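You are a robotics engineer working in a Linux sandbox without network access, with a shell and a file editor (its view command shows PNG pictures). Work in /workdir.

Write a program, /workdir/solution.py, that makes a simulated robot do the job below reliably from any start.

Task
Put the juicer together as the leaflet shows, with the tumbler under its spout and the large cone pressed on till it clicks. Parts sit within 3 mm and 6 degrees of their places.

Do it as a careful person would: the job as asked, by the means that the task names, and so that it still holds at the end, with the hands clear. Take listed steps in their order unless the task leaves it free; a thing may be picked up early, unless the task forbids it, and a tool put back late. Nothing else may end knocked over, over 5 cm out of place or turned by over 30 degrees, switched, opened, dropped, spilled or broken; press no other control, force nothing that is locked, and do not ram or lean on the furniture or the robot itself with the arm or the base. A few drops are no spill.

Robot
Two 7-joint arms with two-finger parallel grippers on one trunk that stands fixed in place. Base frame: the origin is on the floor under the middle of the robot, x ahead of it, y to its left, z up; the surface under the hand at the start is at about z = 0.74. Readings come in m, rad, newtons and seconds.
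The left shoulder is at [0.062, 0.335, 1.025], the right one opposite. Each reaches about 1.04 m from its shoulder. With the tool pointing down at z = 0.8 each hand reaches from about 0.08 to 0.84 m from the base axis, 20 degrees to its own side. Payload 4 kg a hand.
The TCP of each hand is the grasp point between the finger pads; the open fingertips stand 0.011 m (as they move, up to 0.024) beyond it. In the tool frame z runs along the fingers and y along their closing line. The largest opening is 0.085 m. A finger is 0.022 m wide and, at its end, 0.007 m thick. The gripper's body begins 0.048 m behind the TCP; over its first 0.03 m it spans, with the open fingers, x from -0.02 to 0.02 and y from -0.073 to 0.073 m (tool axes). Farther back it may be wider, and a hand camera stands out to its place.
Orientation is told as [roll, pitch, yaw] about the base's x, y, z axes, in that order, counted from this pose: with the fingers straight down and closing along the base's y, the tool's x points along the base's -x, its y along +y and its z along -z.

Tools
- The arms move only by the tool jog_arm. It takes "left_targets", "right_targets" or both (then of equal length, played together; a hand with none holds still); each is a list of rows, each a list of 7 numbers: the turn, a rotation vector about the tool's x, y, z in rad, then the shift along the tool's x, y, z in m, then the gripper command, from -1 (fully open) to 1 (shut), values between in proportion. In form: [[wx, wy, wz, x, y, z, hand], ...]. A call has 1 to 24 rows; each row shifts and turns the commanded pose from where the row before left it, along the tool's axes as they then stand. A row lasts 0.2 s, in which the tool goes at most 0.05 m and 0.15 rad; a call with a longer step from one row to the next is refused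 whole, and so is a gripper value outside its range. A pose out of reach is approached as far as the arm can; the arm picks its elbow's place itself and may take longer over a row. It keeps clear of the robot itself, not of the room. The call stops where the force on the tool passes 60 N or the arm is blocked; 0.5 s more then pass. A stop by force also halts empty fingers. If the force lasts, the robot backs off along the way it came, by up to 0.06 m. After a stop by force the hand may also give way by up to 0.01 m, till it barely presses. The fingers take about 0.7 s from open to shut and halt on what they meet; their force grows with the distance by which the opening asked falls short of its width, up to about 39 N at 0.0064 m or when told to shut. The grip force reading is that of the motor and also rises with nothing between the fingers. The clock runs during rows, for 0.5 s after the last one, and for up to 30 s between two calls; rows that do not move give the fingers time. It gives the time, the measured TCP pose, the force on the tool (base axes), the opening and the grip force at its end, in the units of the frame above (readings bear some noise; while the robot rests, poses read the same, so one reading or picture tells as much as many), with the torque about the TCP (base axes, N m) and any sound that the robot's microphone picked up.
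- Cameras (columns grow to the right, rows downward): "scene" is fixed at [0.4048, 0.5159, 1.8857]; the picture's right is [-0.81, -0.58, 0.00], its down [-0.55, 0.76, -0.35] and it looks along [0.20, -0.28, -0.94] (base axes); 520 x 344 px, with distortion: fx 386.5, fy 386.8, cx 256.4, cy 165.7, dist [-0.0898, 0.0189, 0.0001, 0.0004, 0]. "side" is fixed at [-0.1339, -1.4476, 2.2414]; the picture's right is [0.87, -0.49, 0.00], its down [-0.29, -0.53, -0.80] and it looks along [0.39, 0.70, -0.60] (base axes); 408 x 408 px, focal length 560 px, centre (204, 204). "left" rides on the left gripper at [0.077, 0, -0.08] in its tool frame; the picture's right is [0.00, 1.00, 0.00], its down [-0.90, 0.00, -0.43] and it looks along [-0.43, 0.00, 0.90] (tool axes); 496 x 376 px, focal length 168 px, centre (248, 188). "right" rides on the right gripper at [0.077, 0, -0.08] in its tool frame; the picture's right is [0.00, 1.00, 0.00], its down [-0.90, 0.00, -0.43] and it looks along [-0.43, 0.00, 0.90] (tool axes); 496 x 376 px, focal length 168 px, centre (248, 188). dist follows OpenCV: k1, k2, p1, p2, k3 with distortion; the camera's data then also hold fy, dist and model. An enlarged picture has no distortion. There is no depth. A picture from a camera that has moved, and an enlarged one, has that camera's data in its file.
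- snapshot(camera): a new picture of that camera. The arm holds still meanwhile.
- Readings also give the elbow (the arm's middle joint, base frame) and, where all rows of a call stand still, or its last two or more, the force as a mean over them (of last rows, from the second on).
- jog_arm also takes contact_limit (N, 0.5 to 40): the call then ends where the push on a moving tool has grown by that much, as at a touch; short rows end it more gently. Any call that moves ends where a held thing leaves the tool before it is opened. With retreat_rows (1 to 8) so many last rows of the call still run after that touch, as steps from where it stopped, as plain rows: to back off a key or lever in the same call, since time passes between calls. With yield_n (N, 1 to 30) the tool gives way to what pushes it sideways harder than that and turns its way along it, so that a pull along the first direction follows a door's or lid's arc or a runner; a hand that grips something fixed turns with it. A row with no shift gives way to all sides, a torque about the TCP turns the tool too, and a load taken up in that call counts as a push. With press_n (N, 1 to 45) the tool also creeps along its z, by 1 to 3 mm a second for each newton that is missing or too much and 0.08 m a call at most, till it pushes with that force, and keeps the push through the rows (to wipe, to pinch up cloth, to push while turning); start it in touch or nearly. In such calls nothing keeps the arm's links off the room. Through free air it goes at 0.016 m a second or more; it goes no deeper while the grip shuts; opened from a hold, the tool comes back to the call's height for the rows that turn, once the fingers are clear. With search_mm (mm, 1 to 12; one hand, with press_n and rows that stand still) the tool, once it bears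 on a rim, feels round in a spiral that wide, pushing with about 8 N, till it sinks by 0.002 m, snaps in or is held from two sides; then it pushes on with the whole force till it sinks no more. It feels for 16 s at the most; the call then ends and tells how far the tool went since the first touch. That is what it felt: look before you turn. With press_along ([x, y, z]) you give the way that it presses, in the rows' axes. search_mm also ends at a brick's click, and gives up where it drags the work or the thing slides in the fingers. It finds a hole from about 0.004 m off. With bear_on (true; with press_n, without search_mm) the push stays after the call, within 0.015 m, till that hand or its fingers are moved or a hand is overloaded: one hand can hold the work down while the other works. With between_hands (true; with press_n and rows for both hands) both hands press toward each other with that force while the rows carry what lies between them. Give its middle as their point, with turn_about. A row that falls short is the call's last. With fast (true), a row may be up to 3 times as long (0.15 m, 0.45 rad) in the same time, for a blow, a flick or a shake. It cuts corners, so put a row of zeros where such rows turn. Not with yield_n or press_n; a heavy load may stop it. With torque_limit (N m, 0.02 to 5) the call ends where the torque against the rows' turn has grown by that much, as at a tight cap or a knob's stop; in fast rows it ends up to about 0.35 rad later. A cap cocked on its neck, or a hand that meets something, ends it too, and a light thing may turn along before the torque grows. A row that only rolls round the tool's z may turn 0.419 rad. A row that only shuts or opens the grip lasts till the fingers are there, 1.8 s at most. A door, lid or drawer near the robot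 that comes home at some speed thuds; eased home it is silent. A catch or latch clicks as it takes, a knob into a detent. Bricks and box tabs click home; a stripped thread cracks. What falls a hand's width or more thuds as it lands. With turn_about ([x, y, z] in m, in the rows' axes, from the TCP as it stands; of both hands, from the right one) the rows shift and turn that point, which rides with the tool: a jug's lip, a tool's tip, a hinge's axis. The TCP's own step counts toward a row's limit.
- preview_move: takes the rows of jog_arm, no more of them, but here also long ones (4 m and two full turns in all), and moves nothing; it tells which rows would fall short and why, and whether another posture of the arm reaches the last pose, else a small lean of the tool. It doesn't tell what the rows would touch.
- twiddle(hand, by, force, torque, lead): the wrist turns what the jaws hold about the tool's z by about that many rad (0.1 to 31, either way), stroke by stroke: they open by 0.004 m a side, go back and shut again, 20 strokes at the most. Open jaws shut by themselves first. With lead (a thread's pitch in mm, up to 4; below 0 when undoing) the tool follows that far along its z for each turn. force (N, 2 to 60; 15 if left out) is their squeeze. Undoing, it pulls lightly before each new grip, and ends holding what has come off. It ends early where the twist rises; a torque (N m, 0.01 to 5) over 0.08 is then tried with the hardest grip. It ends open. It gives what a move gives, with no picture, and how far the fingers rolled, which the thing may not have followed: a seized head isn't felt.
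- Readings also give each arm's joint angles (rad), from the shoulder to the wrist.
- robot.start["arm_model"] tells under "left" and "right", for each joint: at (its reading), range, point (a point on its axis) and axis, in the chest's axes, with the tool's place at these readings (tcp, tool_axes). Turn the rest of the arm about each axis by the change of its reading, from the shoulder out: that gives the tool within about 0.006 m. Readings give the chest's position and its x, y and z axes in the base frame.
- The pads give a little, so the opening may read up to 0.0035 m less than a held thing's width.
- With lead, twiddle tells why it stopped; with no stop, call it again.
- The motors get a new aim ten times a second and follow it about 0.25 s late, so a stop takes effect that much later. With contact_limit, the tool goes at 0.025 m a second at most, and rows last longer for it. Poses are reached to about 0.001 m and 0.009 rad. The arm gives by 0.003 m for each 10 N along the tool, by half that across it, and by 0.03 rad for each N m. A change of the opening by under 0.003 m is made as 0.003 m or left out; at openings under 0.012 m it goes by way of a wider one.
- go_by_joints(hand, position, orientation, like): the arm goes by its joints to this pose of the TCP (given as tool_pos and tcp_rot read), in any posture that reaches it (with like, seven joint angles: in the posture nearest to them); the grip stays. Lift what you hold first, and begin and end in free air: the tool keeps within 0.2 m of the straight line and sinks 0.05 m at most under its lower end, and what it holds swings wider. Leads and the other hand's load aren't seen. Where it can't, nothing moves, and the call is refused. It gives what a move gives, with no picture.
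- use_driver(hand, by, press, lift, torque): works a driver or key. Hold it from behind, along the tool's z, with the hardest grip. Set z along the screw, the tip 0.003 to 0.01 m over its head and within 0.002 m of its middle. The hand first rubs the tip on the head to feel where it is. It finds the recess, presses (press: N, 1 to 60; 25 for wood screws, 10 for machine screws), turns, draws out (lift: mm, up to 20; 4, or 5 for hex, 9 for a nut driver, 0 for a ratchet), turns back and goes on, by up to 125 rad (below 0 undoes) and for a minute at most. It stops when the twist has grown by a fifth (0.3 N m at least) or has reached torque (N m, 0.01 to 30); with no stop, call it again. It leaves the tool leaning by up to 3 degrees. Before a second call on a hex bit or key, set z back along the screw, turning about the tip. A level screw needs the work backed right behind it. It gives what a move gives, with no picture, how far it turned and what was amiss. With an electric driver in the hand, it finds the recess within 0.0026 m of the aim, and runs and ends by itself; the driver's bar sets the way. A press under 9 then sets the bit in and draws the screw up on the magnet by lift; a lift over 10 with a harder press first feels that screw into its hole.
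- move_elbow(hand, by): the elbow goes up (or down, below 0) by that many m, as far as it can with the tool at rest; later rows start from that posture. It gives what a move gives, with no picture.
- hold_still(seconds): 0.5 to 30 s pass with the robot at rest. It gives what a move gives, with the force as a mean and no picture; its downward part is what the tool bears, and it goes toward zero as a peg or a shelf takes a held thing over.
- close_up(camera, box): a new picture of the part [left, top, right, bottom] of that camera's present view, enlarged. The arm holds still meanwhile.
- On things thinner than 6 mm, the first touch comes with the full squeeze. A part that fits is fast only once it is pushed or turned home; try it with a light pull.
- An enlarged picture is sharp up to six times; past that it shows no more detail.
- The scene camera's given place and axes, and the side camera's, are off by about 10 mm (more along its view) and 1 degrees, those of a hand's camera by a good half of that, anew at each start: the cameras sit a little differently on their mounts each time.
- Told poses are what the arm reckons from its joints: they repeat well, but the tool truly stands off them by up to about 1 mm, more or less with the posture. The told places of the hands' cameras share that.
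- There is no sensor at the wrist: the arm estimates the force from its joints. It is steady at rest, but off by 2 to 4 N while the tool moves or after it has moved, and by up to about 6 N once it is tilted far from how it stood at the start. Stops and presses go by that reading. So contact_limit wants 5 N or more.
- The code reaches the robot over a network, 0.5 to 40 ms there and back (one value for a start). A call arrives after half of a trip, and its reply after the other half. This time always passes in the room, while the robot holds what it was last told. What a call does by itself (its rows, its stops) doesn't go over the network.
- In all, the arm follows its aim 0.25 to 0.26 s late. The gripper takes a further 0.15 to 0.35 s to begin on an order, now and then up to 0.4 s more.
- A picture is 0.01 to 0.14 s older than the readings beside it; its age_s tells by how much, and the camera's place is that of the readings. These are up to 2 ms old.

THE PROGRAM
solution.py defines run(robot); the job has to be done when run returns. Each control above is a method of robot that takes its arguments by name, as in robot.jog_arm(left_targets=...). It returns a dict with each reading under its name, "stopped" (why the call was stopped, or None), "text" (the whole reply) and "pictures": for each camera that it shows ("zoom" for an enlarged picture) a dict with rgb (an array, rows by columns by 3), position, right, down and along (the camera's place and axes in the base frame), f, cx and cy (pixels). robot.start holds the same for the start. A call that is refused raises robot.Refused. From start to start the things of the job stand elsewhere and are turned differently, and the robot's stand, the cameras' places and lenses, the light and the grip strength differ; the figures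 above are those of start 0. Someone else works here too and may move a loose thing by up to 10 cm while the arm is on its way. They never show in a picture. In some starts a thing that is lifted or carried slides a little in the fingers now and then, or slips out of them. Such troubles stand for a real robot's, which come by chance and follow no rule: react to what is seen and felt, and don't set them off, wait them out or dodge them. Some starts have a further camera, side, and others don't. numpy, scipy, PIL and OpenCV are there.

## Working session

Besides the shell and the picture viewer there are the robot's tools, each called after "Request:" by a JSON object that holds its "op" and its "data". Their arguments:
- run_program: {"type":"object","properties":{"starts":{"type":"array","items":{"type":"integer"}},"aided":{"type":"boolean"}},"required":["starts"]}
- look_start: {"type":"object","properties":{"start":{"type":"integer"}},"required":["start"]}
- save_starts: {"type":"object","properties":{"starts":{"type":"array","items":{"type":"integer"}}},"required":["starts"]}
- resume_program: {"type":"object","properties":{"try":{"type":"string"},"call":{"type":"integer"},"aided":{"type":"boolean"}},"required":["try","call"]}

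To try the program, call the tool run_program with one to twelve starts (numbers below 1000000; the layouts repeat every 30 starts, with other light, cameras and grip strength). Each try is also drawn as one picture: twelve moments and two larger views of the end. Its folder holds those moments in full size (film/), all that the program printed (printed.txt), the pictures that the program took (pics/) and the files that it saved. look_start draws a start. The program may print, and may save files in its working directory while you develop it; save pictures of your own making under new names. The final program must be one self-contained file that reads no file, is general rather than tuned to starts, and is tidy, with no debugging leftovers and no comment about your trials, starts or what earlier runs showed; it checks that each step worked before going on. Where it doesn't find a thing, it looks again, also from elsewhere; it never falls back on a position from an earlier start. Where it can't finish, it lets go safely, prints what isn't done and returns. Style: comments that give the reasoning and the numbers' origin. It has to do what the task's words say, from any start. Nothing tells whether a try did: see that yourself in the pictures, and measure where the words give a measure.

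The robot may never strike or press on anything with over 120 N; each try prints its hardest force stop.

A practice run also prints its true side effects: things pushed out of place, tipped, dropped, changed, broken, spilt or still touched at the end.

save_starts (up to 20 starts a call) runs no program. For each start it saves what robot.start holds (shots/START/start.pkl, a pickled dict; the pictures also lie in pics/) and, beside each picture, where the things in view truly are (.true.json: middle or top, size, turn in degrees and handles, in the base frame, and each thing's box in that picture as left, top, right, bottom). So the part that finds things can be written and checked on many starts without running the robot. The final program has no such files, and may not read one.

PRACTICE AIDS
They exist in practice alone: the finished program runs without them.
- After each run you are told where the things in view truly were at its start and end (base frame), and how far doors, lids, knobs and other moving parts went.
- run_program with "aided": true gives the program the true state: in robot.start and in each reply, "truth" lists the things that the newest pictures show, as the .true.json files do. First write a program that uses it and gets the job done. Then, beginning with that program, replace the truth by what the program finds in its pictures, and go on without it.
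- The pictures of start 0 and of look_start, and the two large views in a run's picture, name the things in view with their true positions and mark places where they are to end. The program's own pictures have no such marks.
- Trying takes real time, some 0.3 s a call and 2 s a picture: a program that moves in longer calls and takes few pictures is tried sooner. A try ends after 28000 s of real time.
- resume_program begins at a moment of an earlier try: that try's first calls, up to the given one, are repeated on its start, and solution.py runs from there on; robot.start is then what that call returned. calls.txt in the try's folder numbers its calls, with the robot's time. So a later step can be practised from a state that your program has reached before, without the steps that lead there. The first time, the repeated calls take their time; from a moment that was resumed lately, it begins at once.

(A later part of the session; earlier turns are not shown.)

```bash
cd /workdir && cat src/s2_shapes.py src/s2_view.py
```

```text
# ---------------------------------------------------------------- what the parts look like

MARK = 2


class Shape:
    """A profile turned about the z axis, with upright walls and flat marks. All are given in mm.

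    The profile runs from the bottom's middle round the outside to the top's middle. Each of its points is
    (radius, height, crease); a crease shows as an edge from anywhere, other edges only in outline.
    A wall is a line of (x, y, bottom, top) with its material to the left.
    """

    def __init__(self, profile=(), walls=(), marks=(), sides=48, turn=0.0):
        profile = np.reshape(profile, (-1, 3)).astype(float)
        self.profile = profile[:, :2] / 1000
        edges = []      # (from, to, normals of the two faces that meet there, crease)
        corners = [apply(spin(turn), ring(r / np.cos(np.pi / sides), z, sides)) for r, z, _ in profile]
        normals = [apply(spin(turn + np.pi / sides), ring(dz, -dr, sides)) / np.hypot(dr, dz)
                   for dr, dz, _ in np.diff(profile, axis=0)]
        for i, normal in enumerate(normals):
            edges += [(corners[i][k - 1], corners[i][k], normals[i - 1][k - 1], normal[k - 1], profile[i, 2])
                      for k in range(sides if i else 0)]
            edges += [(corners[i][k], corners[i + 1][k], normal[k - 1], normal[k], sides < 8 and abs(normal[k, 2]) < 0.9)
                      for k in range(sides)]
        for ends in (np.array(pair, float) for line in walls for pair in zip(line, line[1:])):
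            along = ends[1, :3] - ends[0, :3]
            outward = np.cross(along, UP) / np.linalg.norm(along)
            edges += [(*ends[:, :3], -UP, outward, 0), (*ends[:, [0, 1, 3]], UP, outward, 0)]
        edges += [(*np.array(pair, float), UP, UP, MARK) for line in marks for pair in zip(line, line[1:])]
        spacing, samples = profile[:, 0].max(initial=12) / 15, []
        for a, b, *faces in edges:
            count = int(np.linalg.norm(b - a) / spacing) + 1
            samples += [((a + (b - a) * (i + 0.5) / count) / 1000, (b - a) / count / 1000, *faces) for i in range(count)]
        self.points, self.steps, self.left, self.right, self.kind = map(np.array, zip(*samples))

    def edges(self, eye, marks):
        """Points that show as edges from the eye, the step to the next one, and points just off the surface."""
        line = eye - self.points
        left, right = (self.left * line).sum(1) > 0, (self.right * line).sum(1) > 0
        shown = (left != right) | (left & (self.kind == 1)) | ((left | (len(self.profile) == 0)) & (self.kind == MARK) & marks)
        return self.points[shown], self.steps[shown], self.points[shown] + 0.0004 * (self.left + self.right)[shown]

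    def hides(self, points, eye):
        """Whether the line from each point to the eye meets one of the profile's cones."""
        (r, z), (dr, dz) = self.profile[:-1].T, np.diff(self.profile, axis=0).T
        start, line = points[:, None], (eye - points)[:, None]
        u, v = r * dz + dr * (start[..., 2] - z), dr * line[..., 2]
        a = dz ** 2 * (line[..., :2] ** 2).sum(-1) - v ** 2 + 1e-30
        b = dz ** 2 * (start[..., :2] * line[..., :2]).sum(-1) - u * v
        c = dz ** 2 * (start[..., :2] ** 2).sum(-1) - u ** 2
        t = (np.array([-1, 1])[:, None, None] * np.sqrt(np.maximum(b * b - a * c, 0)) - b) / a
        hit = start + np.clip(t, 0, 1)[..., None] * line
        out, up = np.hypot(hit[..., 0], hit[..., 1]) - r, hit[..., 2] - z
        share = np.clip((out * dr + up * dz) / (dr ** 2 + dz ** 2), 0, 1)
        return ((np.hypot(out - share * dr, up - share * dz) < 1e-5) & (t > 0)).any(axis=(0, 2))


def mirrored(*lines):
    return [[(x, side * y, *z) for x, y, *z in line[::side]] for line in lines for side in (1, -1)]


# The numbers were fitted to calibrated hand-camera pictures of each part from many sides.
SHAPES = {
    "base": Shape([(0, 14, 0), (72, 14, 0), (66, 105, 1), (66, 116, 0), (60.4, 116, 0), (60.4, 105, 1), (11.8, 105, 1),
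                   (11.8, 120, 0), (0, 120, 0)],
                  mirrored([(150, 0, 2, 12), (150, 41, 2, 12)], [(145, 46.6, 2, 12), (30, 77.5, 2, 12), (-30, 77.5, 2, 12)]),
                  mirrored([(60, 11.3, 116), (65, 11.3, 116)], [(7.2, 0, 120), (3.6, 6.2, 120), (-3.6, 6.2, 120), (-7.2, 0, 120)])),
    "stand": Shape([(0, 0, 0), (25.9, 0, 0), (25.9, 18, 1), (7.7, 18, 1), (7.7, 4, 0), (0, 4, 0)]),
    "block": Shape([(0, 0, 0), (25.6, 0, 0), (26.9, 1.5, 0), (26.9, 14.5, 0), (25.6, 16, 0), (0, 16, 0)],
                   sides=4, turn=np.pi / 4, marks=[[(x - 1.2, -22, 16), (x + 1.2, -22, 16), (x + 1.2, 22, 16), (x - 1.2, 22, 16), (x - 1.2, -22, 16)]
                          for x in np.linspace(-20, 20, 7)]),
    "tumbler": Shape([(0, 0, 0), (23.3, 0, 0), (27, 67.6, 0), (25.4, 68.6, 1), (23.9, 67.7, 1), (19.8, 3.3, 1), (0, 3.3, 0)]),
    "shaft": Shape([(0, 0, 0), (4.7, 0, 1), (6, 1.3, 1), (6, 64.7, 1), (4.7, 66, 1), (0, 66, 0)], sides=6),
    "bowl": Shape([(13, 0, 0), (59, 0, 0), (60.3, 14, 0), (68, 48, 1), (64.7, 48, 1), (56.7, 4, 1), (16.5, 4, 0), (16.5, 22, 1),
                   (13, 22, 1), (13, 0, 0)], mirrored([(100, 0, 0, 3), (100, 9, 0, 3)], [(97, 10, 0, 13), (61, 10, 0, 13)]),
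                  mirrored([(61, 7, 13), (96, 7, 13)])),
    "strainer": Shape([(8.8, 0, 0), (56, 0, 0), (61, 22, 0), (69, 22, 0), (69, 24.4, 1), (63.9, 24.4, 0), (63.9, 40, 1),
                       (60.8, 40, 1), (53.5, 3.4, 1), (8.8, 3.4, 1), (8.8, 0, 0)]),
    "small cone": Shape([(0, 0, 0), (21, 0, 0), (21, 12, 0), (17, 27.7, 0), (10.2, 41.2, 0), (3.2, 47.8, 0), (0, 47.8, 0)]),
    "large cone": Shape([(0, 0, 0), (29, 0, 0), (29, 12, 0), (24.3, 30.2, 0), (16, 45.9, 0), (3.4, 61.5, 0), (0, 61.5, 0)]),
    "cover": Shape([(0, 0, 0), (67.8, 0, 0), (67.8, 42, 0), (62.2, 53.2, 0), (10.6, 58.5, 1), (11, 73.5, 0), (11.8, 78.6, 0),
                    (10.5, 80, 0), (0, 80, 0)]),
}

# A ring (radius, height) on each part, and its colour there against the grey table: the logarithms of
# brightness, red over green and green over blue, each as (middle, spread) over many lights and cameras.
COLOURS = {
    "base": (0.063, 0.116, [(-0.8, 0.5), (0.05, 0.2), (0.0, 0.2)]),
    "stand": (0.018, 0.018, [(0.3, 0.3), (0.08, 0.15), (0.25, 0.13)]),
    "block": (0.012, 0.012, [(-0.5, 0.4), (0.0, 0.12), (-0.04, 0.12)]),
    "tumbler": (0.010, 0.040, [(-0.9, 1.0), (0.55, 0.3), (1.7, 0.8)]),
    "shaft": (0.002, 0.033, [(0.0, 2.0), (0.0, 0.4), (0.0, 0.4)]),
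    "bowl": (0.040, 0.010, [(0.2, 0.3), (0.0, 0.15), (0.05, 0.15)]),
    "strainer": (0.022, 0.003, [(0.0, 0.6), (0.07, 0.2), (0.05, 0.2)]),
    "small cone": (0.007, 0.020, [(-0.25, 0.7), (0.12, 0.18), (1.4, 0.55)]),
    "large cone": (0.010, 0.025, [(-0.5, 0.6), (0.68, 0.25), (1.15, 0.55)]),
    "cover": (0.005, 0.072, [(-1.05, 0.5), (0.05, 0.2), (0.0, 0.2)]),
}

# The open fingers' pads, the ribs on their sides and the front of the palm, in the tool frame.
FINGERS = Shape(marks=mirrored(
    [(-10.92, 42.62, -24.28), (-11.11, 42.62, 5.12)], [(-6.13, 42.62, 11.15), (5.67, 42.62, 11.23)],
    [(10.92, 44.21, -24.14), (10.72, 44.21, 6.26)], [(10.92, 49.3, -24.14), (10.77, 49.3, -0.74)],
    [(9.34, 43.6, 9.89), (9.34, 48.5, 9.89)], [(10.93, 45, -26.18), (10.93, 48.5, -26.18)],
    [(9.67, 9, -48), (9.67, 14.5, -48)], [(9.68, 1.5, -49.74), (9.67, 7, -48.26)],
    [(9.68, 15.53, -48.75), (9.69, 15.53, -50.95)]))


# ---------------------------------------------------------------- fitting shapes to pictures

class View:
    """A hand-camera picture, the place it was taken from, and how much of it the hand leaves free."""

    def __init__(self, picture, tool, mount, gap=None):
        self.tool, self.camera = tool, tool @ mount
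        self.focal, self.centre = picture["f"], np.array([picture["cx"], picture["cy"]]) - 0.5
        # The square root evens out the grain between dark and bright areas.
        self.image = cv2.GaussianBlur(16 * np.sqrt(picture["rgb"].astype(np.float32) + 4), (0, 0), 0.8)
        self.free = np.zeros(self.image.shape[:2], np.float32)
        self.free[2:-2, 2:-2] = 1
        for corners in hand_blocks(gap) if gap is not None else ():
            cv2.fillConvexPoly(self.free, cv2.convexHull(self.project(apply(tool, corners)).round().astype(np.int32)), 0)
        # Edge directions as doubled angles, so that dark-on-light and light-on-dark count alike.
        dx, dy = cv2.Sobel(self.image, cv2.CV_32F, 1, 0) / 8, cv2.Sobel(self.image, cv2.CV_32F, 0, 1) / 8
        power = (dx * dx + dy * dy).mean(2)
        self.grain = 0.7 + 2 * np.sqrt(np.median(power))
        scale = self.free / (power + self.grain ** 2)
        self.field = np.dstack([(dx * dx - dy * dy).mean(2) * scale, (2 * dx * dy).mean(2) * scale, self.free])
        self.blurred = {0: self.field}

    @cached_property
    def colours(self):
        """Brightness and tints as in COLOURS, with the free share as a fourth channel."""
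        logs = 2 * np.log(self.image) @ np.array([[1 / 3, 1, 0], [1 / 3, -1, 1], [1 / 3, 0, -1]], np.float32)
        picture = np.dstack([logs, self.free])
        table = sample(picture, self.project(WORKTOP + grid([0.2, 0.4, 0], 0.01))[None])[0]
        return picture - [*np.median(table[table[:, 3] > 0.99, :3], axis=0), 0]

    def project(self, points):
        local = (points - self.camera[:3, 3]) @ self.camera[:3, :3]
        return self.centre + self.focal * local[..., :2] / np.maximum(local[..., 2:], 0.002)

    def pixel(self, point):
        """Size of a pixel at the point, in m."""
        return max((point - self.camera[:3, 3]) @ self.camera[:3, 2], 0.02) / self.focal

    def edges(self, body, pose, others=(), most=300):
        """Evenly spread points on the edges of the body that show here, and their normals in the picture.

        A body is a list of (shape, its pose in the body's frame); `others` are (shape, pose) that may hide it.
        """
        placed = [(shape, pose @ offset) for shape, offset in body]
        found = []
        for shape, where in placed:
            points, steps, lifted = shape.edges(apply(inv(where), self.camera[:3, 3]), self.pixel(where[:3, 3]) < 0.0012)
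            found.append([apply(where, points), apply(where, points + steps), apply(where, lifted)])
        points, ends, lifted = np.concatenate(found, axis=1)
        along = self.project(ends) - self.project(points)
        length = np.minimum(np.linalg.norm(along, axis=1), 30)
        chosen = np.flatnonzero(np.diff(np.cumsum(length) // max(2.5, length.sum() / most), prepend=0))
        for shape, where in placed + list(others):
            if len(shape.profile):
                chosen = chosen[~shape.hides(apply(inv(where), lifted[chosen]), apply(inv(where), self.camera[:3, 3]))]
        return points[chosen], along[chosen, ::-1] * [1, -1] / np.linalg.norm(along[chosen], axis=1, keepdims=True)

    def agreement(self, points, normals, shifts, blur=0):
        """For each shift of the edges: their summed agreement with the picture's, and how many are in sight."""
        if blur not in self.blurred:
            self.blurred[blur] = cv2.GaussianBlur(self.field, (0, 0), blur)
        cosine, sine, free = sample(self.blurred[blur], self.project(points + shifts[:, None])).transpose(2, 0, 1)
        x, y = normals.T
        return np.array([cosine @ (x * x - y * y) + sine @ (2 * x * y), free.sum(1)])

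    def match(self, points, normals, reach):
        """The picture's edge within `reach` pixels across each point, and how far to trust it."""
        pixels, steps = self.project(points), np.arange(-reach - 1, reach + 1.1, 0.5)
        across = pixels[:, None] + steps[:, None] * normals[:, None]
        along = normals[:, None, ::-1] * [1, -1]
        profile = sum(sample(self.image, across + k * along, cv2.INTER_CUBIC) for k in (-1.5, 0, 1.5)) / 3
        slope = np.sqrt(((profile[:, 2:] - profile[:, :-2]) ** 2).mean(2))
        before, middle, after = slope[:, :-2], slope[:, 1:-1], slope[:, 2:]
        trust = ((middle >= before) & (middle > after)) * middle ** 2 / (middle ** 2 + self.grain ** 2)
        trust *= sample(self.free, across[:, 2:-2]) > 0.99
        offset = steps[2:-2] + 0.25 * (before - after) / np.minimum(before - 2 * middle + after, -1e-6)
        best = np.arange(len(points)), (trust * middle ** 0.3 * np.exp(-(steps[2:-2] / reach) ** 2)).argmax(1)
        return pixels + np.clip(offset[best], -reach, reach)[:, None] * normals, trust[best]


def sample(image, pixels, method=cv2.INTER_LINEAR):
    if not pixels.size:
        return np.zeros(pixels.shape[:-1] + image.shape[2:])
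    return cv2.remap(image, np.clip(pixels, -9, 9999).astype(np.float32), None, method)


def hand_blocks(gap):
    """Corners of convex blocks that cover the fingers, links and palm, in the tool frame."""
    half, tip = gap / 2, fingertip(gap)
    sections = [(tip + 0.0005, 0.012, half - 0.0005, half + 0.008), (tip - 0.025, 0.012, half - 0.0005, half + 0.0095),
                (tip - 0.027, 0.015, half - 0.0005, half + 0.016), (tip - 0.038, 0.020, half - 0.002, half + 0.020),
                (tip - 0.052, 0.020, 0.7 * half - 0.004, half + 0.033), (-0.075, 0.021, 0.0, max(half + 0.03, 0.06))]
    blocks = [[(i * x, side * y, z) for z, x, *ys in pair for y in ys for i in (-1, 1)]
              for pair in zip(sections, sections[1:]) for side in (-1, 1)]
    return np.array(blocks + [[(i * x, j * y, z) for z, x, y in ((-0.047, 0.012, 0.018), (-0.075, 0.04, 0.04))
                               for i in (-1, 1) for j in (-1, 1)]])


def grid(spans, steps):
    """All combinations of even steps from -span to span, as rows."""
    counts = np.round(np.divide(spans, steps)).astype(int)
    axes = [np.arange(-count, count + 1) * span / max(count, 1) for span, count in zip(spans, counts)]
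    return np.stack(np.meshgrid(*axes), -1).reshape(-1, len(spans))


def agreement(views, body, pose, others, shifts=np.zeros((1, 3)), step=0.0):
    """As View.agreement, over several views, with the pictures blurred to suit the step between the shifts."""
    return sum(view.agreement(*view.edges(body, pose, others, 150 if step else 300), shifts,
                              round(0.5 * step / view.pixel(pose[:3, 3]))) for view in views)


def support(*arguments):
    """Share of the body's edges that the pictures bear out. A body out of sight has none."""
    agreed, in_sight = agreement(*arguments)
    return agreed / (in_sight + 8)


def displaced(pose, pivot, change):
    return pivot @ frame(change[:3], rot(change[3:])) @ inv(pivot) @ pose


def refine(views, body, pose, pivot, spans, change, others, reach):
    """Least squares on the edges' distances, with the spans as a soft limit on the change."""
    free = np.flatnonzero(spans)
    change = np.array(change, float)
    for share in (1, 0.6, 0.3, 0, 0):
        current, sights = displaced(pose, pivot, change), []
        for view in views:
            points, normals = view.edges(body, current, others)
            pixels = max(2, round(share * reach / view.pixel(current[:3, 3])))
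            sights.append((view, apply(inv(current), points), normals, pixels, *view.match(points, normals, pixels)))

        def misses(trial):
            where = displaced(pose, pivot, trial)
            return np.concatenate([((view.project(apply(where, points)) - found) * normals).sum(1)
                                   for view, points, normals, _, found, _ in sights])

        trust = np.concatenate([sight[5] for sight in sights])
        scale = np.concatenate([np.full(len(sight[5]), 0.4 * sight[3]) for sight in sights])
        for _ in range(3):
            miss = misses(change)
            slopes = np.column_stack([(misses(change + 1e-5 * np.eye(6)[i]) - miss) / 1e-5 * spans[i] for i in free])
            # Neighbouring points err alike, so each counts as little.
            weighted = slopes.T * (0.3 * trust / (1 + (miss / scale) ** 2))
            change[free] -= spans[free] * np.linalg.solve(weighted @ slopes + np.eye(len(free)),
                                                          weighted @ miss + change[free] / spans[free])
    return displaced(pose, pivot, change)


def locate(views, body, pose, spans, others=(), pivot=None, size=0.05):
    """The body's best pose near the given one, and its support.

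    `spans` says how far to look: three shifts and three turns, in the axes of `pivot` (the pose itself if None).
    A coarse sweep comes first; `size` is the lever at which a turn counts as a shift.
    """
    pivot, spans = pose if pivot is None else pivot, np.array(spans, float)
    step = 1.5 * min(view.pixel(pose[:3, 3]) for view in views)
    while True:
        shifts, turns = grid(spans[:3], step), grid(spans[3:], step / size)
        if len(turns) <= 130 and len(shifts) <= 8000 and len(shifts) * len(turns) <= 30000:
            break
        step *= 1.2
    scores = np.array([agreement(views, body, displaced(pose, pivot, [0, 0, 0, *turn]), others,
                                 shifts @ pivot[:3, :3].T, step)[0] for turn in turns])
    results = []
    for _ in range(3):
        i, j = np.unravel_index(scores.argmax(), scores.shape)
        results.append(refine(views, body, pose, pivot, spans, [*shifts[j], *turns[i]], others, 1.5 * step))
        near = np.linalg.norm(turns - turns[i], axis=1)[:, None] * size + np.linalg.norm(shifts - shifts[j], axis=1)
        scores[near < 2.5 * step] = -1
    best = max(results, key=lambda fitted: np.dot([1, -0.25], agreement(views, body, fitted, others)))
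    return best, support(views, body, best, others)[0]


def likeness(views, name, pose, shifts=np.zeros((1, 3))):
    """From 0 to 1: how well the colours suit the part, for each shift of the pose."""
    radius, height, colour = COLOURS[name]
    middle, spread = np.transpose(colour)
    points = apply(pose, ring(radius, height, 6)) + shifts[:, None]
    seen = np.concatenate([sample(view.colours, view.project(points)) for view in views], axis=1)
    fit = np.exp(-(((seen[..., :3] - middle) / spread) ** 4).sum(-1))
    return (fit * seen[..., 3]).sum(1) / (seen[..., 3].sum(1) + 0.5)


def scan(views, name, rests, centre, spans, others=(), allowed=lambda pose: True):
    """The part's best pose in an area of the table and a score from 0 to 1.

    `rests` are the poses it may have at the origin. The area is swept in tiles, within which the outline of
    the part hardly changes.
    """
    body, step = [(SHAPES[name], np.eye(4))], 0.004
    shifts, found = grid([0.04, 0.04, 0], step), []
    for middle in centre + grid([*spans, 0], 0.08):
        near = sorted(views, key=lambda view: np.linalg.norm(view.camera[:3, 3] - middle))[:4]
        for rest in rests:
            pose = shifted(rest, middle)
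            scores = likeness(near, name, pose, shifts)
            likely = shifts[scores > 0.25]
            if len(likely):
                scores = np.sqrt(scores[scores > 0.25]) * support(near, body, pose, others, likely, step)
                found.append((scores.max(), shifted(pose, likely[scores.argmax()]), near))
    results = [(None, 0.0)]
    for _, pose, near in sorted((item for item in found if allowed(item[1])), key=lambda item: -item[0])[:5]:
        turn = np.pi if name in ("base", "bowl") else 0.3 * (len(rests) > 1)
        pose, share = locate(near, body, pose, [0.006, 0.006, 0, 0, 0, turn], others, frame(pose[:3, 3]), 0.08)
        results.append((pose, share * np.sqrt(likeness(near, name, pose)[0])))
    return max(results, key=lambda result: result[1])
```

```bash
cd /workdir && cat src/s3_arm.py src/s4_plan.py
```

```text
# ---------------------------------------------------------------- the arms

MAX_OPENING = 0.085
UPPER_ARM, FOREARM, HAND = 0.4208, 0.3144, 0.3095   # from robot.start["arm_model"], to the TCP
REACH = 0.705               # shoulder to wrist, with the elbow still bent by a third of a radian each side
SIDE = {"left": 1, "right": -1}


def fingertip(opening):
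    """How far the tips stand beyond the TCP. The fingers swing on links 0.0572 m long."""
    return 0.011 + np.sqrt(0.0572 ** 2 - (opening / 2 - 0.0052) ** 2) - 0.0433


def hand_outline(opening):
    """Points on the fingers, body, camera and wrist in the tool frame, from the data sheet and pictures."""
    half, tip = opening / 2, fingertip(opening)
    sections = [(tip, 0.011, half + 0.007), (tip - 0.036, 0.011, half + 0.015), (tip - 0.046, 0.016, half + 0.030),
                (-0.048, 0.020, half + 0.031), (-0.074, 0.020, max(half + 0.031, 0.06)),
                (-0.080, 0.038, 0.060), (-0.150, 0.047, 0.047), (-0.360, 0.050, 0.050)]
    points = []
    for a, b in zip(sections, sections[1:]):
        for z, x, y in np.linspace(a, b, int((a[0] - b[0]) / (0.007 if a[0] > -0.07 else 0.025)) + 1, endpoint=False):
            points += [(i * x, j * y, z) for i in (-1, 0, 1) for j in (-1, 1)]
            points += [(i * x, j * (half if z > -0.048 else y / 3), z) for i in (-1, 1) for j in (-1, 1)]
    points += [(x, y, z) for x in (0.06, 0.095) for y in (-0.03, 0, 0.03) for z in (-0.068, -0.11)]
    points += [(0.085, y, z) for y in (-0.05, 0, 0.05) for z in (-0.15, -0.2)]
    return np.array(points)


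def shoulder(side):
    return np.array([0.06, 0.335 * SIDE[side], 1.025])


def posture(side, poses):
    """For tool poses: shoulder-wrist distance, wrist bend and last joint's roll with the elbow up, wrist's x."""
    wrist = poses[..., :3, 3] - HAND * poses[..., :3, 2]
    line = wrist - shoulder(side)
    span = np.linalg.norm(line, axis=-1, keepdims=True)
    along = line / span
    over = UP - along * along[..., 2:]
    over /= np.linalg.norm(over, axis=-1, keepdims=True)
    length = np.clip(span, 0.2, 0.72)
    cosine = (UPPER_ARM ** 2 + length ** 2 - FOREARM ** 2) / (2 * UPPER_ARM * length)
    forearm = (along * length - UPPER_ARM * (cosine * along + np.sqrt(1 - cosine ** 2) * over)) / FOREARM
    x, y, z = np.moveaxis(np.einsum("...i,...ij->...j", forearm, poses[..., :3, :3]), -1, 0)
    return span[..., 0], np.arccos(np.clip(z, -1, 1)), np.arctan2(y, x), wrist[..., 0]


def strain(side, poses):
    """Zero where the arm is at ease, growing toward its limits, infinite beyond them.

    The wrist bends by 2.04 rad and rolls by 3.05 rad at most; the arm places its elbow itself, hence the margins.
    """
    span, bend, roll, wrist_x = posture(side, poses)
    excess = np.maximum(0, [(span - 0.65) / (REACH - 0.65), (0.38 - span) / 0.08, (bend - 1.7) / 0.25,
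                            (0.6 - bend) / 0.3, (np.abs(roll) - 2.2) / 0.5, (0.3 - wrist_x) / 0.1])
    return np.where(excess.max(0) > 1, np.inf, (excess ** 2).sum(0))


def within_reach(side, pose):
    """The pose, drawn level toward the shoulder as far as its height demands."""
    line = pose[:3, 3] - HAND * pose[:3, 2] - shoulder(side)
    level = np.hypot(*line[:2])
    excess = level - np.sqrt(max(REACH ** 2 - line[2] ** 2, 0.04))
    return pose if excess <= 0 else shifted(pose, [*(-excess * line[:2] / level), 0])


class Arm:
    def __init__(self, robot, side):
        self.robot, self.side = robot, side
        self.opening = MAX_OPENING      # as ordered
        self.load = None                # the part in the fingers
        self.hold = None                # its pose in the tool frame
        self.read(robot.start)
        self.aim = self.pose            # rows count from the commanded pose

    def read(self, reply):
        roll, pitch, yaw = reply[self.side + "_tcp_rot"]
        self.pose = frame(reply[self.side + "_tool_pos"], rot(UP * yaw) @ rot([0, pitch, 0]) @ rot([roll, 0, 0]) @ DOWNWARD)
        self.gap = reply[self.side + "_finger_gap"]
        self.force = np.array(reply[self.side + "_wrist_force"])
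        self.joints = reply[self.side + "_joint angles"]
        self.reply = reply

    def follow(self, poses, **options):
        """One row to each pose. Returns why the motion was stopped, or None."""
        for first in range(0, len(poses), 24):
            rows = []
            for pose in poses[first:first + 24]:
                step = inv(self.aim) @ pose
                rows.append([*rotvec(step[:3, :3]).tolist(), *step[:3, 3].tolist(), float(1 - 2 * self.opening / MAX_OPENING)])
                self.aim = pose
            self.read(self.robot.jog_arm(**{self.side + "_targets": rows}, **options))
            short = apart(self.aim, self.pose) > 0.004 or angle_between(self.aim, self.pose) > 0.04
            if self.reply["stopped"] or short or "press_n" in options:
                self.aim = self.pose
                return self.reply["stopped"] or ("it fell short" if short else None)
        return None

    def line(self, goal, step=0.02, **options):
        count = int(max(apart(self.aim, goal) / step, angle_between(self.aim, goal) / 0.1)) + 1
        down = frame(axes=DOWNWARD)
        return self.follow([pose @ down for pose in blend(self.aim @ down, goal @ down, count)], **options)

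    def settle(self, goal):
        """Take out the millimetre or so by which the tool stays off its commanded pose."""
        for _ in range(3):
            if apart(self.pose, goal) < 0.0004 and angle_between(self.pose, goal) < 0.005:
                break
            self.aim = self.pose
            self.line(goal)
        self.aim = goal

    def grip(self, opening):
        self.opening = opening
        self.follow([self.aim])

    def outline(self):
        points = hand_outline(max(self.opening, self.gap))
        return points if self.load is None else np.concatenate([points, apply(self.hold, self.load.underside())])

    def sweep(self, goal):
        """Poses on the straight way to the goal, turning the way round that the last joint allows."""
        pivot = frame(axes=DOWNWARD) if self.load is None else self.hold    # so that a load stays level
        a, b = self.aim @ pivot, goal @ pivot
        short = wrap(yaw_of(b) - yaw_of(a))
        best = None
        for turn in (short, short - np.copysign(2 * np.pi, short)):
            count = int(max(apart(a, b) / 0.015, abs(turn) / 0.07, (tilt_of(a) + tilt_of(b)) / 0.07)) + 1
            poses = [self.aim] + [pose @ inv(pivot) for pose in blend(a, b, count, turn)]
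            roll = np.unwrap(posture(self.side, np.array(poses))[2])
            actual = -SIDE[self.side] * self.joints[6]
            end = abs(roll[-1] - roll[0] + actual + wrap(roll[0] - actual))
            if best is None or end < best[0]:
                best = end, poses
        return best[1]

    def travel(self, goal, solids, margin=0.02):
        """Go to the goal as low as the things in between allow, so that a load that slips has little to fall."""
        outline, poses = self.outline(), self.sweep(goal)
        places = np.array([pose[:3, 3] for pose in poses])
        distance = np.linalg.norm(places[:, None, :2] - places[None, :, :2], axis=2)
        heights = places[:, 2] if self.load is None else np.full(len(poses), min(places[[0, -1], 2]))
        path = poses
        for _ in range(3):
            needed = np.array([pose[2, 3] + rise_to_clear(apply(pose, outline), solids, margin) for pose in path])
            needed[[0, -1]] = np.maximum(needed[[0, -1]], places[[0, -1], 2])
            heights = np.maximum(heights, (needed[None, :] - 2 * distance).max(1))     # climb two in one at most
            path = [within_reach(self.side, raised(pose, z - pose[2, 3])) for pose, z in zip(poses, heights)]
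        stopped = self.follow(spaced([self.aim] + path + [goal], 0.04 if self.load is None else 0.02))
        if stopped or apart(self.pose, goal) > 0.006:
            raise Trouble(f"the {self.side} arm did not arrive: {stopped or 'out of reach'}")


def spaced(poses, step):
    """The path resampled into rows of at most `step` m and 0.12 rad, starting and ending gently."""
    moves = [inv(a) @ b for a, b in zip(poses, poses[1:])]
    turns = [rotvec(move[:3, :3]) for move in moves]
    marks = np.cumsum([0] + [max(np.linalg.norm(move[:3, 3]) / step, np.linalg.norm(turn) / 0.12, 1e-6)
                             for move, turn in zip(moves, turns)])
    pace = np.ones(int(marks[-1]) + 2)
    pace[[0, -1]] = 0.5
    rows = []
    for mark in np.cumsum(pace) / pace.sum() * marks[-1]:
        i = min(np.searchsorted(marks, mark), len(moves)) - 1
        share = (mark - marks[i]) / (marks[i + 1] - marks[i])
        rows.append(poses[i] @ frame(moves[i][:3, 3] * share, rot(turns[i] * share)))
    return rows


# ---------------------------------------------------------------- choosing hand, grip and lean

LEANS = np.radians(np.arange(-45, 46, 5))
SLACK = 0.007       # by which the fingers open to let go
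HOVER = 0.012       # of a part over what it goes on to, before it is lowered


def grasp_frame(part, yaw, lean, side):
    """The tool in the part's frame. The part's wall meets the tip's edge near its lower corner."""
    axes = tool_axes(yaw, lean)
    along_tip = -np.clip(lean * 0.015, -0.006, 0.006)
    height = part.tips + (0.011 - abs(along_tip)) * abs(np.sin(lean))
    return frame(UP * height - axes @ [along_tip, side * part.offset, fingertip(part.width)], axes)


def backed(pose, distance):
    return pose @ frame((0, 0, -distance))


def standoff(part):
    """How far the hand stands back from its grip to be clear of the part."""
    return part.height - part.tips + 0.035


@dataclass
class Plan:
    cost: float
    side: str
    grasp: np.ndarray       # the tool in the part's frame
    goal: np.ndarray        # the part where it is set down


def room(part, grasp, pose, solids, opening):
    """Least clearance of the hand, at its grip on the part and on its way there along the fingers."""
    own = solids_of([Part("", part.solids[1:], pose=pose)])
    outline = hand_outline(opening)
    points = np.concatenate([apply(backed(pose @ grasp, back), outline) for back in (0, 0.02, 0.05)])
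    wide = points[:len(outline)][outline[:, 2] < -0.04]
    return min(clearance(points, solids), clearance(points, own) + 0.008, wide[:, 2].min() - TABLE - 0.01)


def plan_move(part, start, goals, solids, entry, sides=tuple(SIDE), loose_turn=0.0):
    """The easiest way to take the part from `start` to one of the `goals` in one grip, or None.

    With the fingers upright the arms reach neither the top of the juicer nor the far parts, so the hand may
    lean. `loose_turn` keeps room for a turn at the goal that is only known once the part is in the hand.
    """
    yaws = np.arange(part.faces or 24) * 2 * np.pi / (part.faces or 24)
    choices = [(yaw, lean, side) for yaw in yaws for lean in LEANS for side in ((-1, 1) if part.offset else (0,))]
    grasps = np.array([grasp_frame(part, *choice) for choice in choices])
    leans = np.array([lean for _, lean, _ in choices])
    goals = np.array(goals)
    costs = []
    for side in sides:
        taken, set_down = start @ grasps, goals[:, None] @ grasps
        cost = (leans / 0.5) ** 2 + 0.3 * np.maximum(0, -leans) + strain(side, taken) + strain(side, raised(taken, 0.03))
        cost = cost + strain(side, set_down)
        for turn in {-loose_turn, loose_turn}:
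            cost = cost + strain(side, raised((goals @ spin(turn))[:, None] @ grasps, entry + HOVER)) / (1 + (turn != 0))
        costs.append(cost + 0.1 * np.abs(posture(side, taken)[2] - posture(side, set_down)[2]))
    costs = np.array(costs)
    best, room_at_start = None, {}
    for index in np.argsort(costs, axis=None):
        i, j, k = np.unravel_index(index, costs.shape)
        if costs[i, j, k] >= (best.cost if best else np.inf):
            break
        if k not in room_at_start:
            room_at_start[k] = room(part, grasps[k], start, solids, part.opening)
        if room_at_start[k] < 0.002:
            continue
        rooms = np.array([room_at_start[k], room(part, grasps[k], goals[j], solids, part.width + SLACK)])
        cost = costs[i, j, k] + 2 * (np.maximum(0, 1 - rooms / 0.014) ** 2).sum()
        if rooms.min() > 0.002 and (best is None or cost < best.cost):
            best = Plan(cost, sides[i], grasps[k], goals[j])
    return best


def seats(part, base):
    """All poses in which the part sits on the juicer."""
    count = part.fits or 24
    return [base.pose @ upright(part.seat[0], 0, part.seat[1], 2 * np.pi * i / count) for i in range(count)]


CAMERA = frame((0.077, 0, -0.08), rot([0, -0.4444, 0]) @ rot(UP * np.pi / 2))


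def easiest(arm, poses, solids, margin=0.015):
    """Of the given tool poses, the clear one that strains the arm least; None if there is none."""
    poses, outline = np.array(poses), arm.outline()
    costs = strain(arm.side, poses) + 0.05 * np.abs(posture(arm.side, poses)[2]) + 0.002 * np.arange(len(poses))
    for i in np.argsort(costs):
        if np.isfinite(costs[i]) and rise_to_clear(apply(poses[i], outline), solids, margin) <= 0:
            return poses[i]
    return None


def viewpoints(target, direction, distance):
    """Tool poses whose camera looks at the target along the direction, rolled every way about it."""
    direction = np.asarray(direction, float) / np.linalg.norm(direction)
    axes = rot(np.cross(-UP, direction) / max(np.hypot(*direction[:2]), 1e-9) * np.arccos(-direction[2])) @ DOWNWARD
    return [frame(target - distance * direction, axes) @ spin(roll) @ inv(CAMERA) for roll in np.arange(24) * np.pi / 12]
```

```bash
cd /workdir && for f in dev/env.py dev/spy.py dev/truth.py dev/y1.py dev/y3.py dev/t5.py dev/t8.py dev/lg.py dev/pr.sh dev/cal.py; do echo "### $f"; cat $f; done; ls runs; ls runs/007* | head -30
```

```text
### dev/env.py
import sys,time,glob,re,os; sys.path[:0]=['dev','.']
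for _f in ('s1_geom','s2_shapes','s2_view','s3_arm','s4_plan'): exec(compile(open(f'src/{_f}.py').read(),_f,'exec'))
exec(open('dev/truth.py').read())
from lg import load,pic,pickle,montage
np.set_printoptions(precision=1,floatmode="fixed",suppress=True,linewidth=190)
def toolpose(st,s):
    r,pt,y=st[s+'_tcp_rot']; return frame(st[s+'_tool_pos'],rot(UP*y)@rot([0,pt,0])@rot([r,0,0])@DOWNWARD)
MOUNTS=pickle.load(open('dev/mounts.pkl','rb')) if os.path.exists('dev/mounts.pkl') else {}
def mkview(run,e,mask=True,mount=None):
    s=e['kw']['camera']; p=pic(e)
    v=View(p,toolpose(e['state'],s),MOUNTS.get((run,s),CAMERA) if mount is None else mount,e['state'][s+'_finger_gap'] if mask else None)
    v.rgb=p['rgb']; v.e=e; v.run=run; v.side=s; return v
def shots(run,pat): return [e for e in load(run) if e['pics'] and e['call']!='start' and re.search(pat,e['tag'])]
def one(n): return [(SHAPES[n],np.eye(4))]
def draw(v,items,k=2,others=(),gamma=1,mask=True,crop=None):
    im=cv2.resize((255*(v.rgb/255.)**gamma).astype(np.uint8),None,fx=k,fy=k,interpolation=cv2.INTER_CUBIC)
    if mask:
        for c in cv2.findContours(cv2.resize(v.free,None,fx=k,fy=k).round().astype(np.uint8),cv2.RETR_LIST,cv2.CHAIN_APPROX_NONE)[0]: cv2.drawContours(im,[c],0,(0,128,255),1)
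    U=[]
    for body,pose in items:
        for u in v.project(v.edges(body,pose,others,400)[0]):
            U.append(u*k)
            if np.all(np.abs(u)<5000): cv2.circle(im,(int(round((u[0]+.5)*k-.5)),int(round((u[1]+.5)*k-.5))),2,(0,255,0),-1)
    if crop:
        c=(np.min(U,0)+np.max(U,0))/2; h=max(np.ptp(U,axis=0))/2*1.2
        im=cv2.warpAffine(im,np.array([[crop/2/h,0,crop/2-c[0]*crop/2/h],[0,crop/2/h,crop/2-c[1]*crop/2/h]]),(crop,crop),flags=cv2.INTER_AREA)
    return im
def dpose(a,b):
    q=inv(a)@b; return np.r_[q[:3,3]*1e3,np.degrees(rotvec(q[:3,:3]))]
RUNS=[r for r in sorted(os.path.basename(r) for r in glob.glob('runs/0*')) if r>='007' and r[:3]!='010']
def truths(e):
    T=true_poses(e.get('truth') or []); tilt={NAMES.get(t['name']):t.get('tilt',0) for t in e.get('truth') or []}
    return T,tilt
def oth(T,n): return [(SHAPES[m],p) for m,p in T.items() if m!=n]
### dev/spy.py
import pickle, traceback
LOG=[]; TAG=['']
class Spy:
    def __init__(s,r): s.r=r; s.start=r.start; s.Refused=r.Refused; s.n=0; s.keep('start',{},r.start)
    def keep(s,name,kw,rep):
        e={k:v for k,v in rep.items() if k not in('pictures','arm_model')}
        e['pics']={c:{**{k:v for k,v in p.items() if k!='rgb'},'png':cv2.imencode('.png',p['rgb'])[1]} for c,p in (rep.get('pictures') or {}).items()}
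        e.update(call=name,kw=kw,tag=TAG[0],n=s.n); LOG.append(e); s.n+=1
    def __getattr__(s,name):
        f=getattr(s.r,name)
        def g(**kw):
            rep=f(**kw); s.keep(name,kw,rep); return rep
        return g
def dump(): pickle.dump(LOG,open('log.pkl','wb'))
### dev/truth.py
NAMES={'juicer base':'base','shaft stand':'stand','drip block':'block','amber tumbler':'tumbler','drive shaft':'shaft','juice bowl':'bowl','pulp strainer':'strainer','small cone':'small cone','large cone':'large cone','dust cover':'cover'}
def true_poses(things):
    out={}
    for t in things:
        n=NAMES.get(t['name'])
        if n is None or 'centre' not in t: continue
        y=np.radians(t['yaw']); off={'base':.036,'bowl':.016}.get(n,0)
        yaw=y-np.pi/2
        out[n]=upright(t['centre'][0]-off*np.cos(yaw),t['centre'][1]-off*np.sin(yaw),t['foot_top_z'][0],yaw)
    return out
### dev/y1.py
def mm(v): return np.round(np.asarray(v)*1000,1)
def run(robot):
    robot=Spy(robot)
    try: job(robot)
    except Exception: traceback.print_exc()
    dump()
def job(robot):
    A={s:Arm(robot,s) for s in SIDE}; P=make_parts()
    TR={}
    def truth(rep):
        for t in rep.get('truth') or []: TR[NAMES.get(t['name'])]=t
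        return true_poses(rep.get('truth') or [])
    def shot(a,tag,pt=None,k=3):
        TAG[0]=tag
        if pt is None: r=robot.snapshot(camera=a.side)
        else:
            d=apply(inv(a.pose),pt)-[.077,0,-.08]; z=d@[-.43,0,.903]
            u,v=248+168.5*d[1]/z,188+168.5*(d@[-.903,0,-.43])/z; w,h=248/k,188/k
            u=np.clip(u,w,496-w); v=np.clip(v,h,376-h)
            r=robot.close_up(camera=a.side,box=[int(u-w),int(v-h),int(u+w),int(v+h)])
        TAG[0]=''
        return truth(r)
    def tell(n):
        t=TR.get(n); b=P['base'].pose
        if t: 
            q=inv(b)@true_poses([t])[n]
            print('   TRUE',n,mm(q[:3,3]),'yaw',round(np.degrees(yaw_of(q))),'tilt',t['tilt'],t['foot_top_z'])
    for n,p in truth(robot.start).items(): P[n].pose=p
    def park(a):
        g=SIDE[a.side]; a.travel(frame((.36,.52*g,1.08),tool_axes(1.9*g,0)),solids_of(P.values()),.04)
    for a in A.values():
        g=SIDE[a.side]
        if a.joints[1]<0:
            a.read(robot.go_by_joints(hand=a.side,position=[.42,.3*g,1.12],orientation=[0,0,.6*g],like=[0,.3,0,1.4,0,1.4,-2.5*g])); a.aim=a.pose
        park(a)
    for a in A.values():
        g=SIDE[a.side]
        for x,y,lean in ((.54,.36,.65),(.50,.32,.15),(.50,.08,.15),(.54,.04,.65)):
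            a.travel(frame((x,y*g+.07,1.08),tool_axes(np.pi*g,lean)),solids_of(P.values()),.04)
            for n,p in shot(a,'survey').items(): P[n].pose=p
            if lean>.5: TAG[0]='fingers'; robot.close_up(camera=a.side,box=[110,170,386,376])
        park(a)
    for n,p in P.items():
        if p.seat is None: continue
        others=lambda: solids_of([q for q in P.values() if q is not p])
        pl=plan_move(p,p.pose,seats(p,P['base']),others(),p.entry)
        if pl is None: print(n,'no plan'); return
        a=A[pl.side]
        print('==',n,pl.side,'lean',round(np.degrees(np.arcsin(pl.grasp[2,0]))))
        b=P['base']
        a.grip(MAX_OPENING)
        a.travel(within_reach(a.side,raised(backed(pl.goal@pl.grasp,.05),.05)),solids_of(P.values()))
        shot(a,'base before '+n,apply(pl.goal,[0,0,0]),1.5)
        for k in range(4):
            a.travel(backed(p.pose@pl.grasp,standoff(p)),solids_of(P.values()),.01)
            T=shot(a,'pre '+n,apply(p.pose,[0,0,p.height/2]),min(5,.11/p.radius))
            if n in T and apart(T[n],p.pose)>.004: print('MOVED',n,mm(T[n][:3,3]-p.pose[:3,3])); p.pose=T[n]; robot.hold_still(seconds=1)
            else: break
        a.grip(p.opening)
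        G=p.pose@pl.grasp
        a.line(backed(G,.02)); e0=mm(a.pose[:3,3]-a.aim[:3,3]); a.settle(backed(G,.02)); print('  settle',e0,mm(a.pose[:3,3]-a.aim[:3,3])); st=a.line(G,step=.004,contact_limit=10)
        sw=posture(a.side,a.pose)
        print('  at grip',st,mm(a.pose[:3,3]-G[:3,3]),'roll model/real',round(float(sw[2]),2),-SIDE[a.side]*a.joints[6],'elbow',a.reply[a.side+'_elbow'])
        a.grip(0.0); a.load=p; a.hold=inv(a.pose)@p.pose; print('  gap',a.gap)
        a.line(raised(a.aim,.02),step=.007)
        shot(a,'held '+n,apply(a.pose@a.hold,[0,0,p.height/2]),min(4,.06/p.radius+.3))
        G=pl.goal@pl.grasp
        try:
            if n=='small cone':
                g=SIDE[a.side]; v=A['left' if g<0 else 'right']; C=np.array([.5,.04*g,1.0])
                show=easiest(a,[frame(C,rot([-g*.95,0,0]))@spin(k*np.pi/12)@inv(a.hold) for k in range(24)],others())
                vp=easiest(v,viewpoints(C,[0,g,.17],.2),others())
                a.travel(show,others()); v.travel(vp,others())
                shot(v,'under',C,6); tell(n); shot(v,'underwide'); park(v)
            a.travel(raised(G,p.entry+HOVER),others(),.011); a.settle(a.aim)
        except Trouble as e:
            print('  TROUBLE',e); robot.hold_still(seconds=2); shot(a,'lost'); truth(robot.snapshot(camera='side' if 'side' in robot.start['pictures'] else 'scene')); tell(n); print('  lost at',mm(a.pose[:3,3])); return
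        sw=posture(a.side,a.pose)
        print('  at hover',mm(a.pose[:3,3]-a.aim[:3,3]),'roll model/real',round(float(sw[2]),2),-SIDE[a.side]*a.joints[6],'elbow',a.reply[a.side+'_elbow'],a.force)
        shot(a,'hover '+n,apply(a.pose@a.hold,[0,0,0]),min(3,.04/p.radius+.5)); tell(n)
        st=a.line(raised(G,-.012),step=.002,contact_limit=8)
        print('  down',st,mm(a.pose[:3,3]-G[:3,3]),a.force)
        if a.pose[2,3]-G[2,3]>.004:
            shot(a,'stuck '+n); tell(n)
            a.follow([a.aim]*3,press_n=10,search_mm=4,press_along=(-a.pose[2,:3]).tolist())
            print('  search',mm(a.pose[:3,3]-G[:3,3]),a.force,a.reply['stopped'])
        shot(a,'seated '+n); tell(n)
        a.grip(p.width+SLACK); a.load=None; p.pose=pl.goal
        a.line(raised(a.aim,.012),step=.006); a.line(backed(a.aim,standoff(p)),step=.015); a.grip(MAX_OPENING)
        shot(a,'after '+n,apply(p.pose,[0,0,p.height/2]),1.5); tell(n); tell('base')
        if n=='large cone':
            tipp=apply(p.pose,[0,0,.062])
            def cand(lean): return [frame(tipp-tool_axes(y,lean)@[-np.clip(lean*.015,-.006,.006),0,fingertip(0)],tool_axes(y,lean)) for y in np.arange(24)*np.pi/12]
            best=min((float(strain(s_,raised(c,.02)))+(l/.3)**2,s_,i,l) for s_ in SIDE for l in np.radians([0,5,10,15,20,25,30]) for i,c in enumerate(cand(l)))
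            print('  press with',best)
            if best[1]!=a.side: park(a); a=A[best[1]]
            G=cand(best[3])[best[2]]
            a.grip(0.0); a.travel(raised(G,.015),solids_of(P.values()),.005); a.settle(a.aim)
            st=a.line(raised(G,-.006),step=.002,contact_limit=8); f0=a.force
            for k in range(14):
                print('   press',mm(a.pose[:3,3]-G[:3,3]),a.force,a.reply.get('heard'),a.reply['stopped'] and a.reply['stopped'][:60])
                if a.reply.get('heard') or a.force[2]>48: break
                cur=a.pose; a.aim=cur; g2=G.copy(); g2[2,3]=cur[2,3]-.002
                a.line(g2)
            a.aim=a.pose; a.line(raised(a.aim,.03),step=.01); a.grip(MAX_OPENING); shot(a,'pressed'); tell(n); tell('base')
        park(a)
### dev/y3.py
def run(robot):
    robot=Spy(robot)
    try: job(robot)
    except Exception: traceback.print_exc()
    dump()
def job(robot):
    A={s:Arm(robot,s) for s in SIDE}; P=make_parts()
    def sol(): return np.vstack([solids_of(P.values()),[[.98,y,0,.14,1.0] for y in (.1,.2,.3,.4,.5,.6)],[[.95,-.5,0,.15,.9]]])
    def park(a):
        g=SIDE[a.side]; a.travel(frame((.48,.50*g,1.08),tool_axes(np.pi+.37*g,0)),solids_of(P.values()),.04)
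        if a.joints[1]<0.1 or abs(a.joints[2])>.9:
            a.read(robot.go_by_joints(hand=a.side,position=[.48,.5*g,1.08],orientation=[0,0,float(wrap(np.pi+.37*g))],like=[-.37,.4,0,1.3,0,1.45,0])); a.aim=a.pose
    def shot(a,tag,pt,rad):
        TAG[0]=tag
        d=apply(inv(a.pose@a.mount),pt); u,v=np.array([248,188])+168.5*d[:2]/d[2]; h=np.clip(168.5*rad/d[2],31,188); w=h*248/188
        u=np.clip(u,w,496-w); v=np.clip(v,h,376-h)
        r=robot.close_up(camera=a.side,box=[int(u-w),int(v-h),int(u+w),int(v+h)]); TAG[0]=''
        for n,p in true_poses(r.get('truth') or []).items(): P[n].pose=p
    for a in A.values(): park(a)
    for a in A.values():
        g=SIDE[a.side]; F=[]
        for i,y in enumerate((.45,.25,.05)):
            a.travel(frame((.56,y*g+.03,1.08),tool_axes(-g*np.pi/2,.2)),np.zeros((0,5)))
            TAG[0]='survey'; r=robot.snapshot(camera=a.side)
            for n,p in true_poses(r.get('truth') or []).items(): P[n].pose=p
            TAG[0]='fingers'; F.append(View(robot.close_up(camera=a.side,box=[110,170,386,376])['pictures']['zoom'],np.eye(4),CAMERA))
        T,sc=locate(F,[(FINGERS,np.eye(4))],np.eye(4),[.02,.02,.02,.03,.03,.03],pivot=frame((0,0,-.02)),size=.03); a.mount=inv(T)@CAMERA
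        park(a)
    for a in A.values():
        g=SIDE[a.side]
        for n,p in P.items():
            if n=='stand' or (p.pose[1,3]-.05)*g<(-.15 if n=='base' else 0): continue
            c=apply(p.pose,[.03*(n=='base'),0,p.height/2]); k=0
            for el in (30,45,60,80):
                got=0
                for az in np.radians([0,90,-90,45,-45,135,-135,180])[np.roll(np.arange(8),-2*(el==45))]:
                    e=np.radians(el); d=[np.cos(az)*np.cos(e),np.sin(az)*np.cos(e),-np.sin(e)]
                    vp=easiest(a,viewpoints(c,d,.25 if n=='base' else .19),sol(),.03)
                    if vp is None or strain(a.side,vp)>.5 or posture(a.side,vp)[1]<.8: continue
                    try:
                        if posture(a.side,np.array(a.sweep(vp)))[1].min()<.5: park(a)
                        a.travel(vp,sol(),.04)
                    except Trouble as x: print(n,el,x); continue
                    shot(a,f'shape {n}',c,{'base':.125,'bowl':.1}.get(n,max(p.radius,p.height/2)*1.4)); got+=1
                    if got>=(3 if n in('base','bowl') else 1): break
        park(a)
### dev/t5.py
exec(open('dev/env.py').read())
order=['base','cover','bowl','strainer','tumbler','large cone','small cone','stand','block']
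R={n:[] for n in order}
for run in [r for r in RUNS if re.search(sys.argv[1],r)]:
    V=[mkview(run,e) for e in shots(run,'^survey')]; T={}
    for v in V: T.update(truths(v.e)[0])
    P=make_parts(); out=[]; t0=time.time()
    for n in order:
        t=time.time(); O=[(SHAPES[m],p.pose) for m,p in P.items() if p.pose is not None]; sol=solids_of(P.values())
        free=lambda pose: not len(sol) or gaps(pose[None,:3,3],np.c_[sol[:,:2],0*sol[:,2],sol[:,3:]])[0].min()>.6*P[n].radius
        rests=[spin(k*np.pi/6) for k in range(6)] if n=='block' else [np.eye(4)]
        pose,sc=scan(V,n,rests,WORKTOP,[.32,.56],O,free); t=time.time()-t
        p2,s2=scan(V,n,rests,WORKTOP,[.32,.56],O,lambda q:free(q) and apart(q,T[n])>.035) if len(sys.argv)>2 else (None,0)
        P[n].pose=pose; d=dpose(T[n],pose) if pose is not None else np.full(6,999.)
        yaw=np.degrees(wrap(np.radians(d[5]),np.pi if n=='block' else 2*np.pi)) if n in('base','bowl','block') else 0
        R[n].append([sc,s2,np.hypot(*d[:2]),abs(yaw),t])
        if np.hypot(*d[:2])>5 or abs(yaw)>5 or s2>.75*sc: print(run,n,round(sc,2),round(s2,2),d,None if p2 is None else p2[:2,3])
for n,a in R.items(): a=np.array(a); print(f'{n:11} score',np.percentile(a[:,0],[0,50]),'second',np.percentile(a[:,1],[50,100]),'err',np.percentile(a[:,2],[50,100]),'yaw',a[:,3].max().round(1),'t',a[:,4].mean().round(1))
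### dev/t8.py
exec(open('dev/env.py').read())
ims=[];lab=[]; P=make_parts(); show=sys.argv[1]
for n in ['block','tumbler','shaft','bowl','strainer','small cone','large cone','cover']:
  print(n)
  for run in [r for r in RUNS if r[:3] in('007','008')]:
    L=load(run); out=''
    pre=[e for e in L if e['tag']=='pre '+n and e['pics']]; E=[e for e in L if e['tag'] in('held '+n,'hover '+n) and e['pics']]
    if not E: continue
    s=E[0]['kw']['camera']; g=[e for e in L[pre[-1]['n']:E[0]['n']] if 'left_tool_pos' in e][-2]
    hold=inv(toolpose(g,s))@truths(pre[-1])[0][n]
    for e in E:
        v=mkview(run,e); T,tl=truths(e); t=time.time()
        nom=v.tool@hold; piv=frame(apply(v.tool,[0,0,fingertip(P[n].width)-.008]),rot(UP*yaw_of(v.tool@frame(axes=DOWNWARD))))
        Q,sc=locate([v],one(n),nom,[.004,.001,.004,.03,.08,.06*(P[n].fits==1)],oth(T,n),piv,max(P[n].radius,.04))
        d=inv(piv)@Q@inv(nom)@piv; foot=(Q[:3,3]-nom[:3,3])@piv[:3,:3]
        out+=f" | {sc:.2f} foot {foot*1e3} rot {np.degrees(rotvec(d[:3,:3]))} tilt {np.degrees(tilt_of(Q)):.1f}/{tl.get(n)}"
        if re.search(show,n+run): ims.append(draw(v,[(one(n),Q)],2,oth(T,n),.6)[::2,::2]); lab.append(run+e['tag'])
    print('  ',run[4:],out)
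if ims: montage(ims,'v/a.png',4,1,lab)
### dev/lg.py
import pickle,sys,cv2,numpy as np
sys.path[:0]=['.']
from tools_mont import montage
def load(run):
    L=pickle.load(open(f'runs/{run}/log.pkl','rb')); last=L[0]
    for e in L:
        if 'left_tool_pos' in e: last=e
        e['state']=last
    return L
def img(p): return cv2.imdecode(p['png'],1)
def pic(e):
    p=dict(list(e['pics'].values())[0]); p['rgb']=img(p); return p
if __name__=='__main__':
    run,pat,cols,sc=sys.argv[1:5]
    import re
    E=[e for r in run.split(',') for e in load(r) if e['pics'] and e['call']!='start' and re.search(pat,e['tag'])]
    montage([pic(e)['rgb'] for e in E],'v/a.png',int(cols),float(sc),[f"{e['n']} {e['tag']}" for e in E]); print(len(E))
### dev/pr.sh
#!/bin/bash
sed -E 's/stopped in row ([0-9]+) \([a-z]+ hand\): the force on the tool changed by as much as was asked; the commanded pose now lies on the row.s line, as far along as the tool got/TOUCH\1/; s/ t: [0-9.]+ \| left_tool.*chest axes: [^|]*//; s/ t: [0-9.]+ \| left_tool.*//' $1
### dev/cal.py
exec(open('dev/env.py').read())
for run in RUNS:
    if (run,'left') in MOUNTS and len(sys.argv)<2: continue
    E=shots(run,'^fingers')
    for s in SIDE:
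        V=[View(pic(e),np.eye(4),CAMERA) for e in E if e['kw']['camera']==s]
        if not V: continue
        T,sc=locate(V,[(FINGERS,np.eye(4))],np.eye(4),[.02,.02,.02,.03,.03,.03],pivot=frame((0,0,-.02)),size=.03)
        MOUNTS[run,s]=inv(T)@CAMERA
        if len(sys.argv)<2: print(run,s,round(sc,2),dpose(CAMERA,MOUNTS[run,s]))
pickle.dump(MOUNTS,open('dev/mounts.pkl','wb'))
002_start0
003_start0
004_start3
005_start3
006_start1
006_start3
006_start5
007_start2
007_start4
007_start5
008_start0
008_start10
008_start3
008_start6
008_start8
008_start9
009_start0
009_start1
009_start11
009_start12
009_start13
009_start14
009_start17
009_start2
009_start4
009_start5
009_start7
009_start9
010_start2
010_start9
011_start2
011_start9
012_start4
012_start9
runs/007_start2:
calls.txt
film
film.png
log.pkl
pics
printed.txt
solution.py

runs/007_start4:
calls.txt
film
film.png
log.pkl
pics
printed.txt
solution.py

runs/007_start5:
calls.txt
film
film.png
log.pkl
pics
printed.txt
solution.py
```

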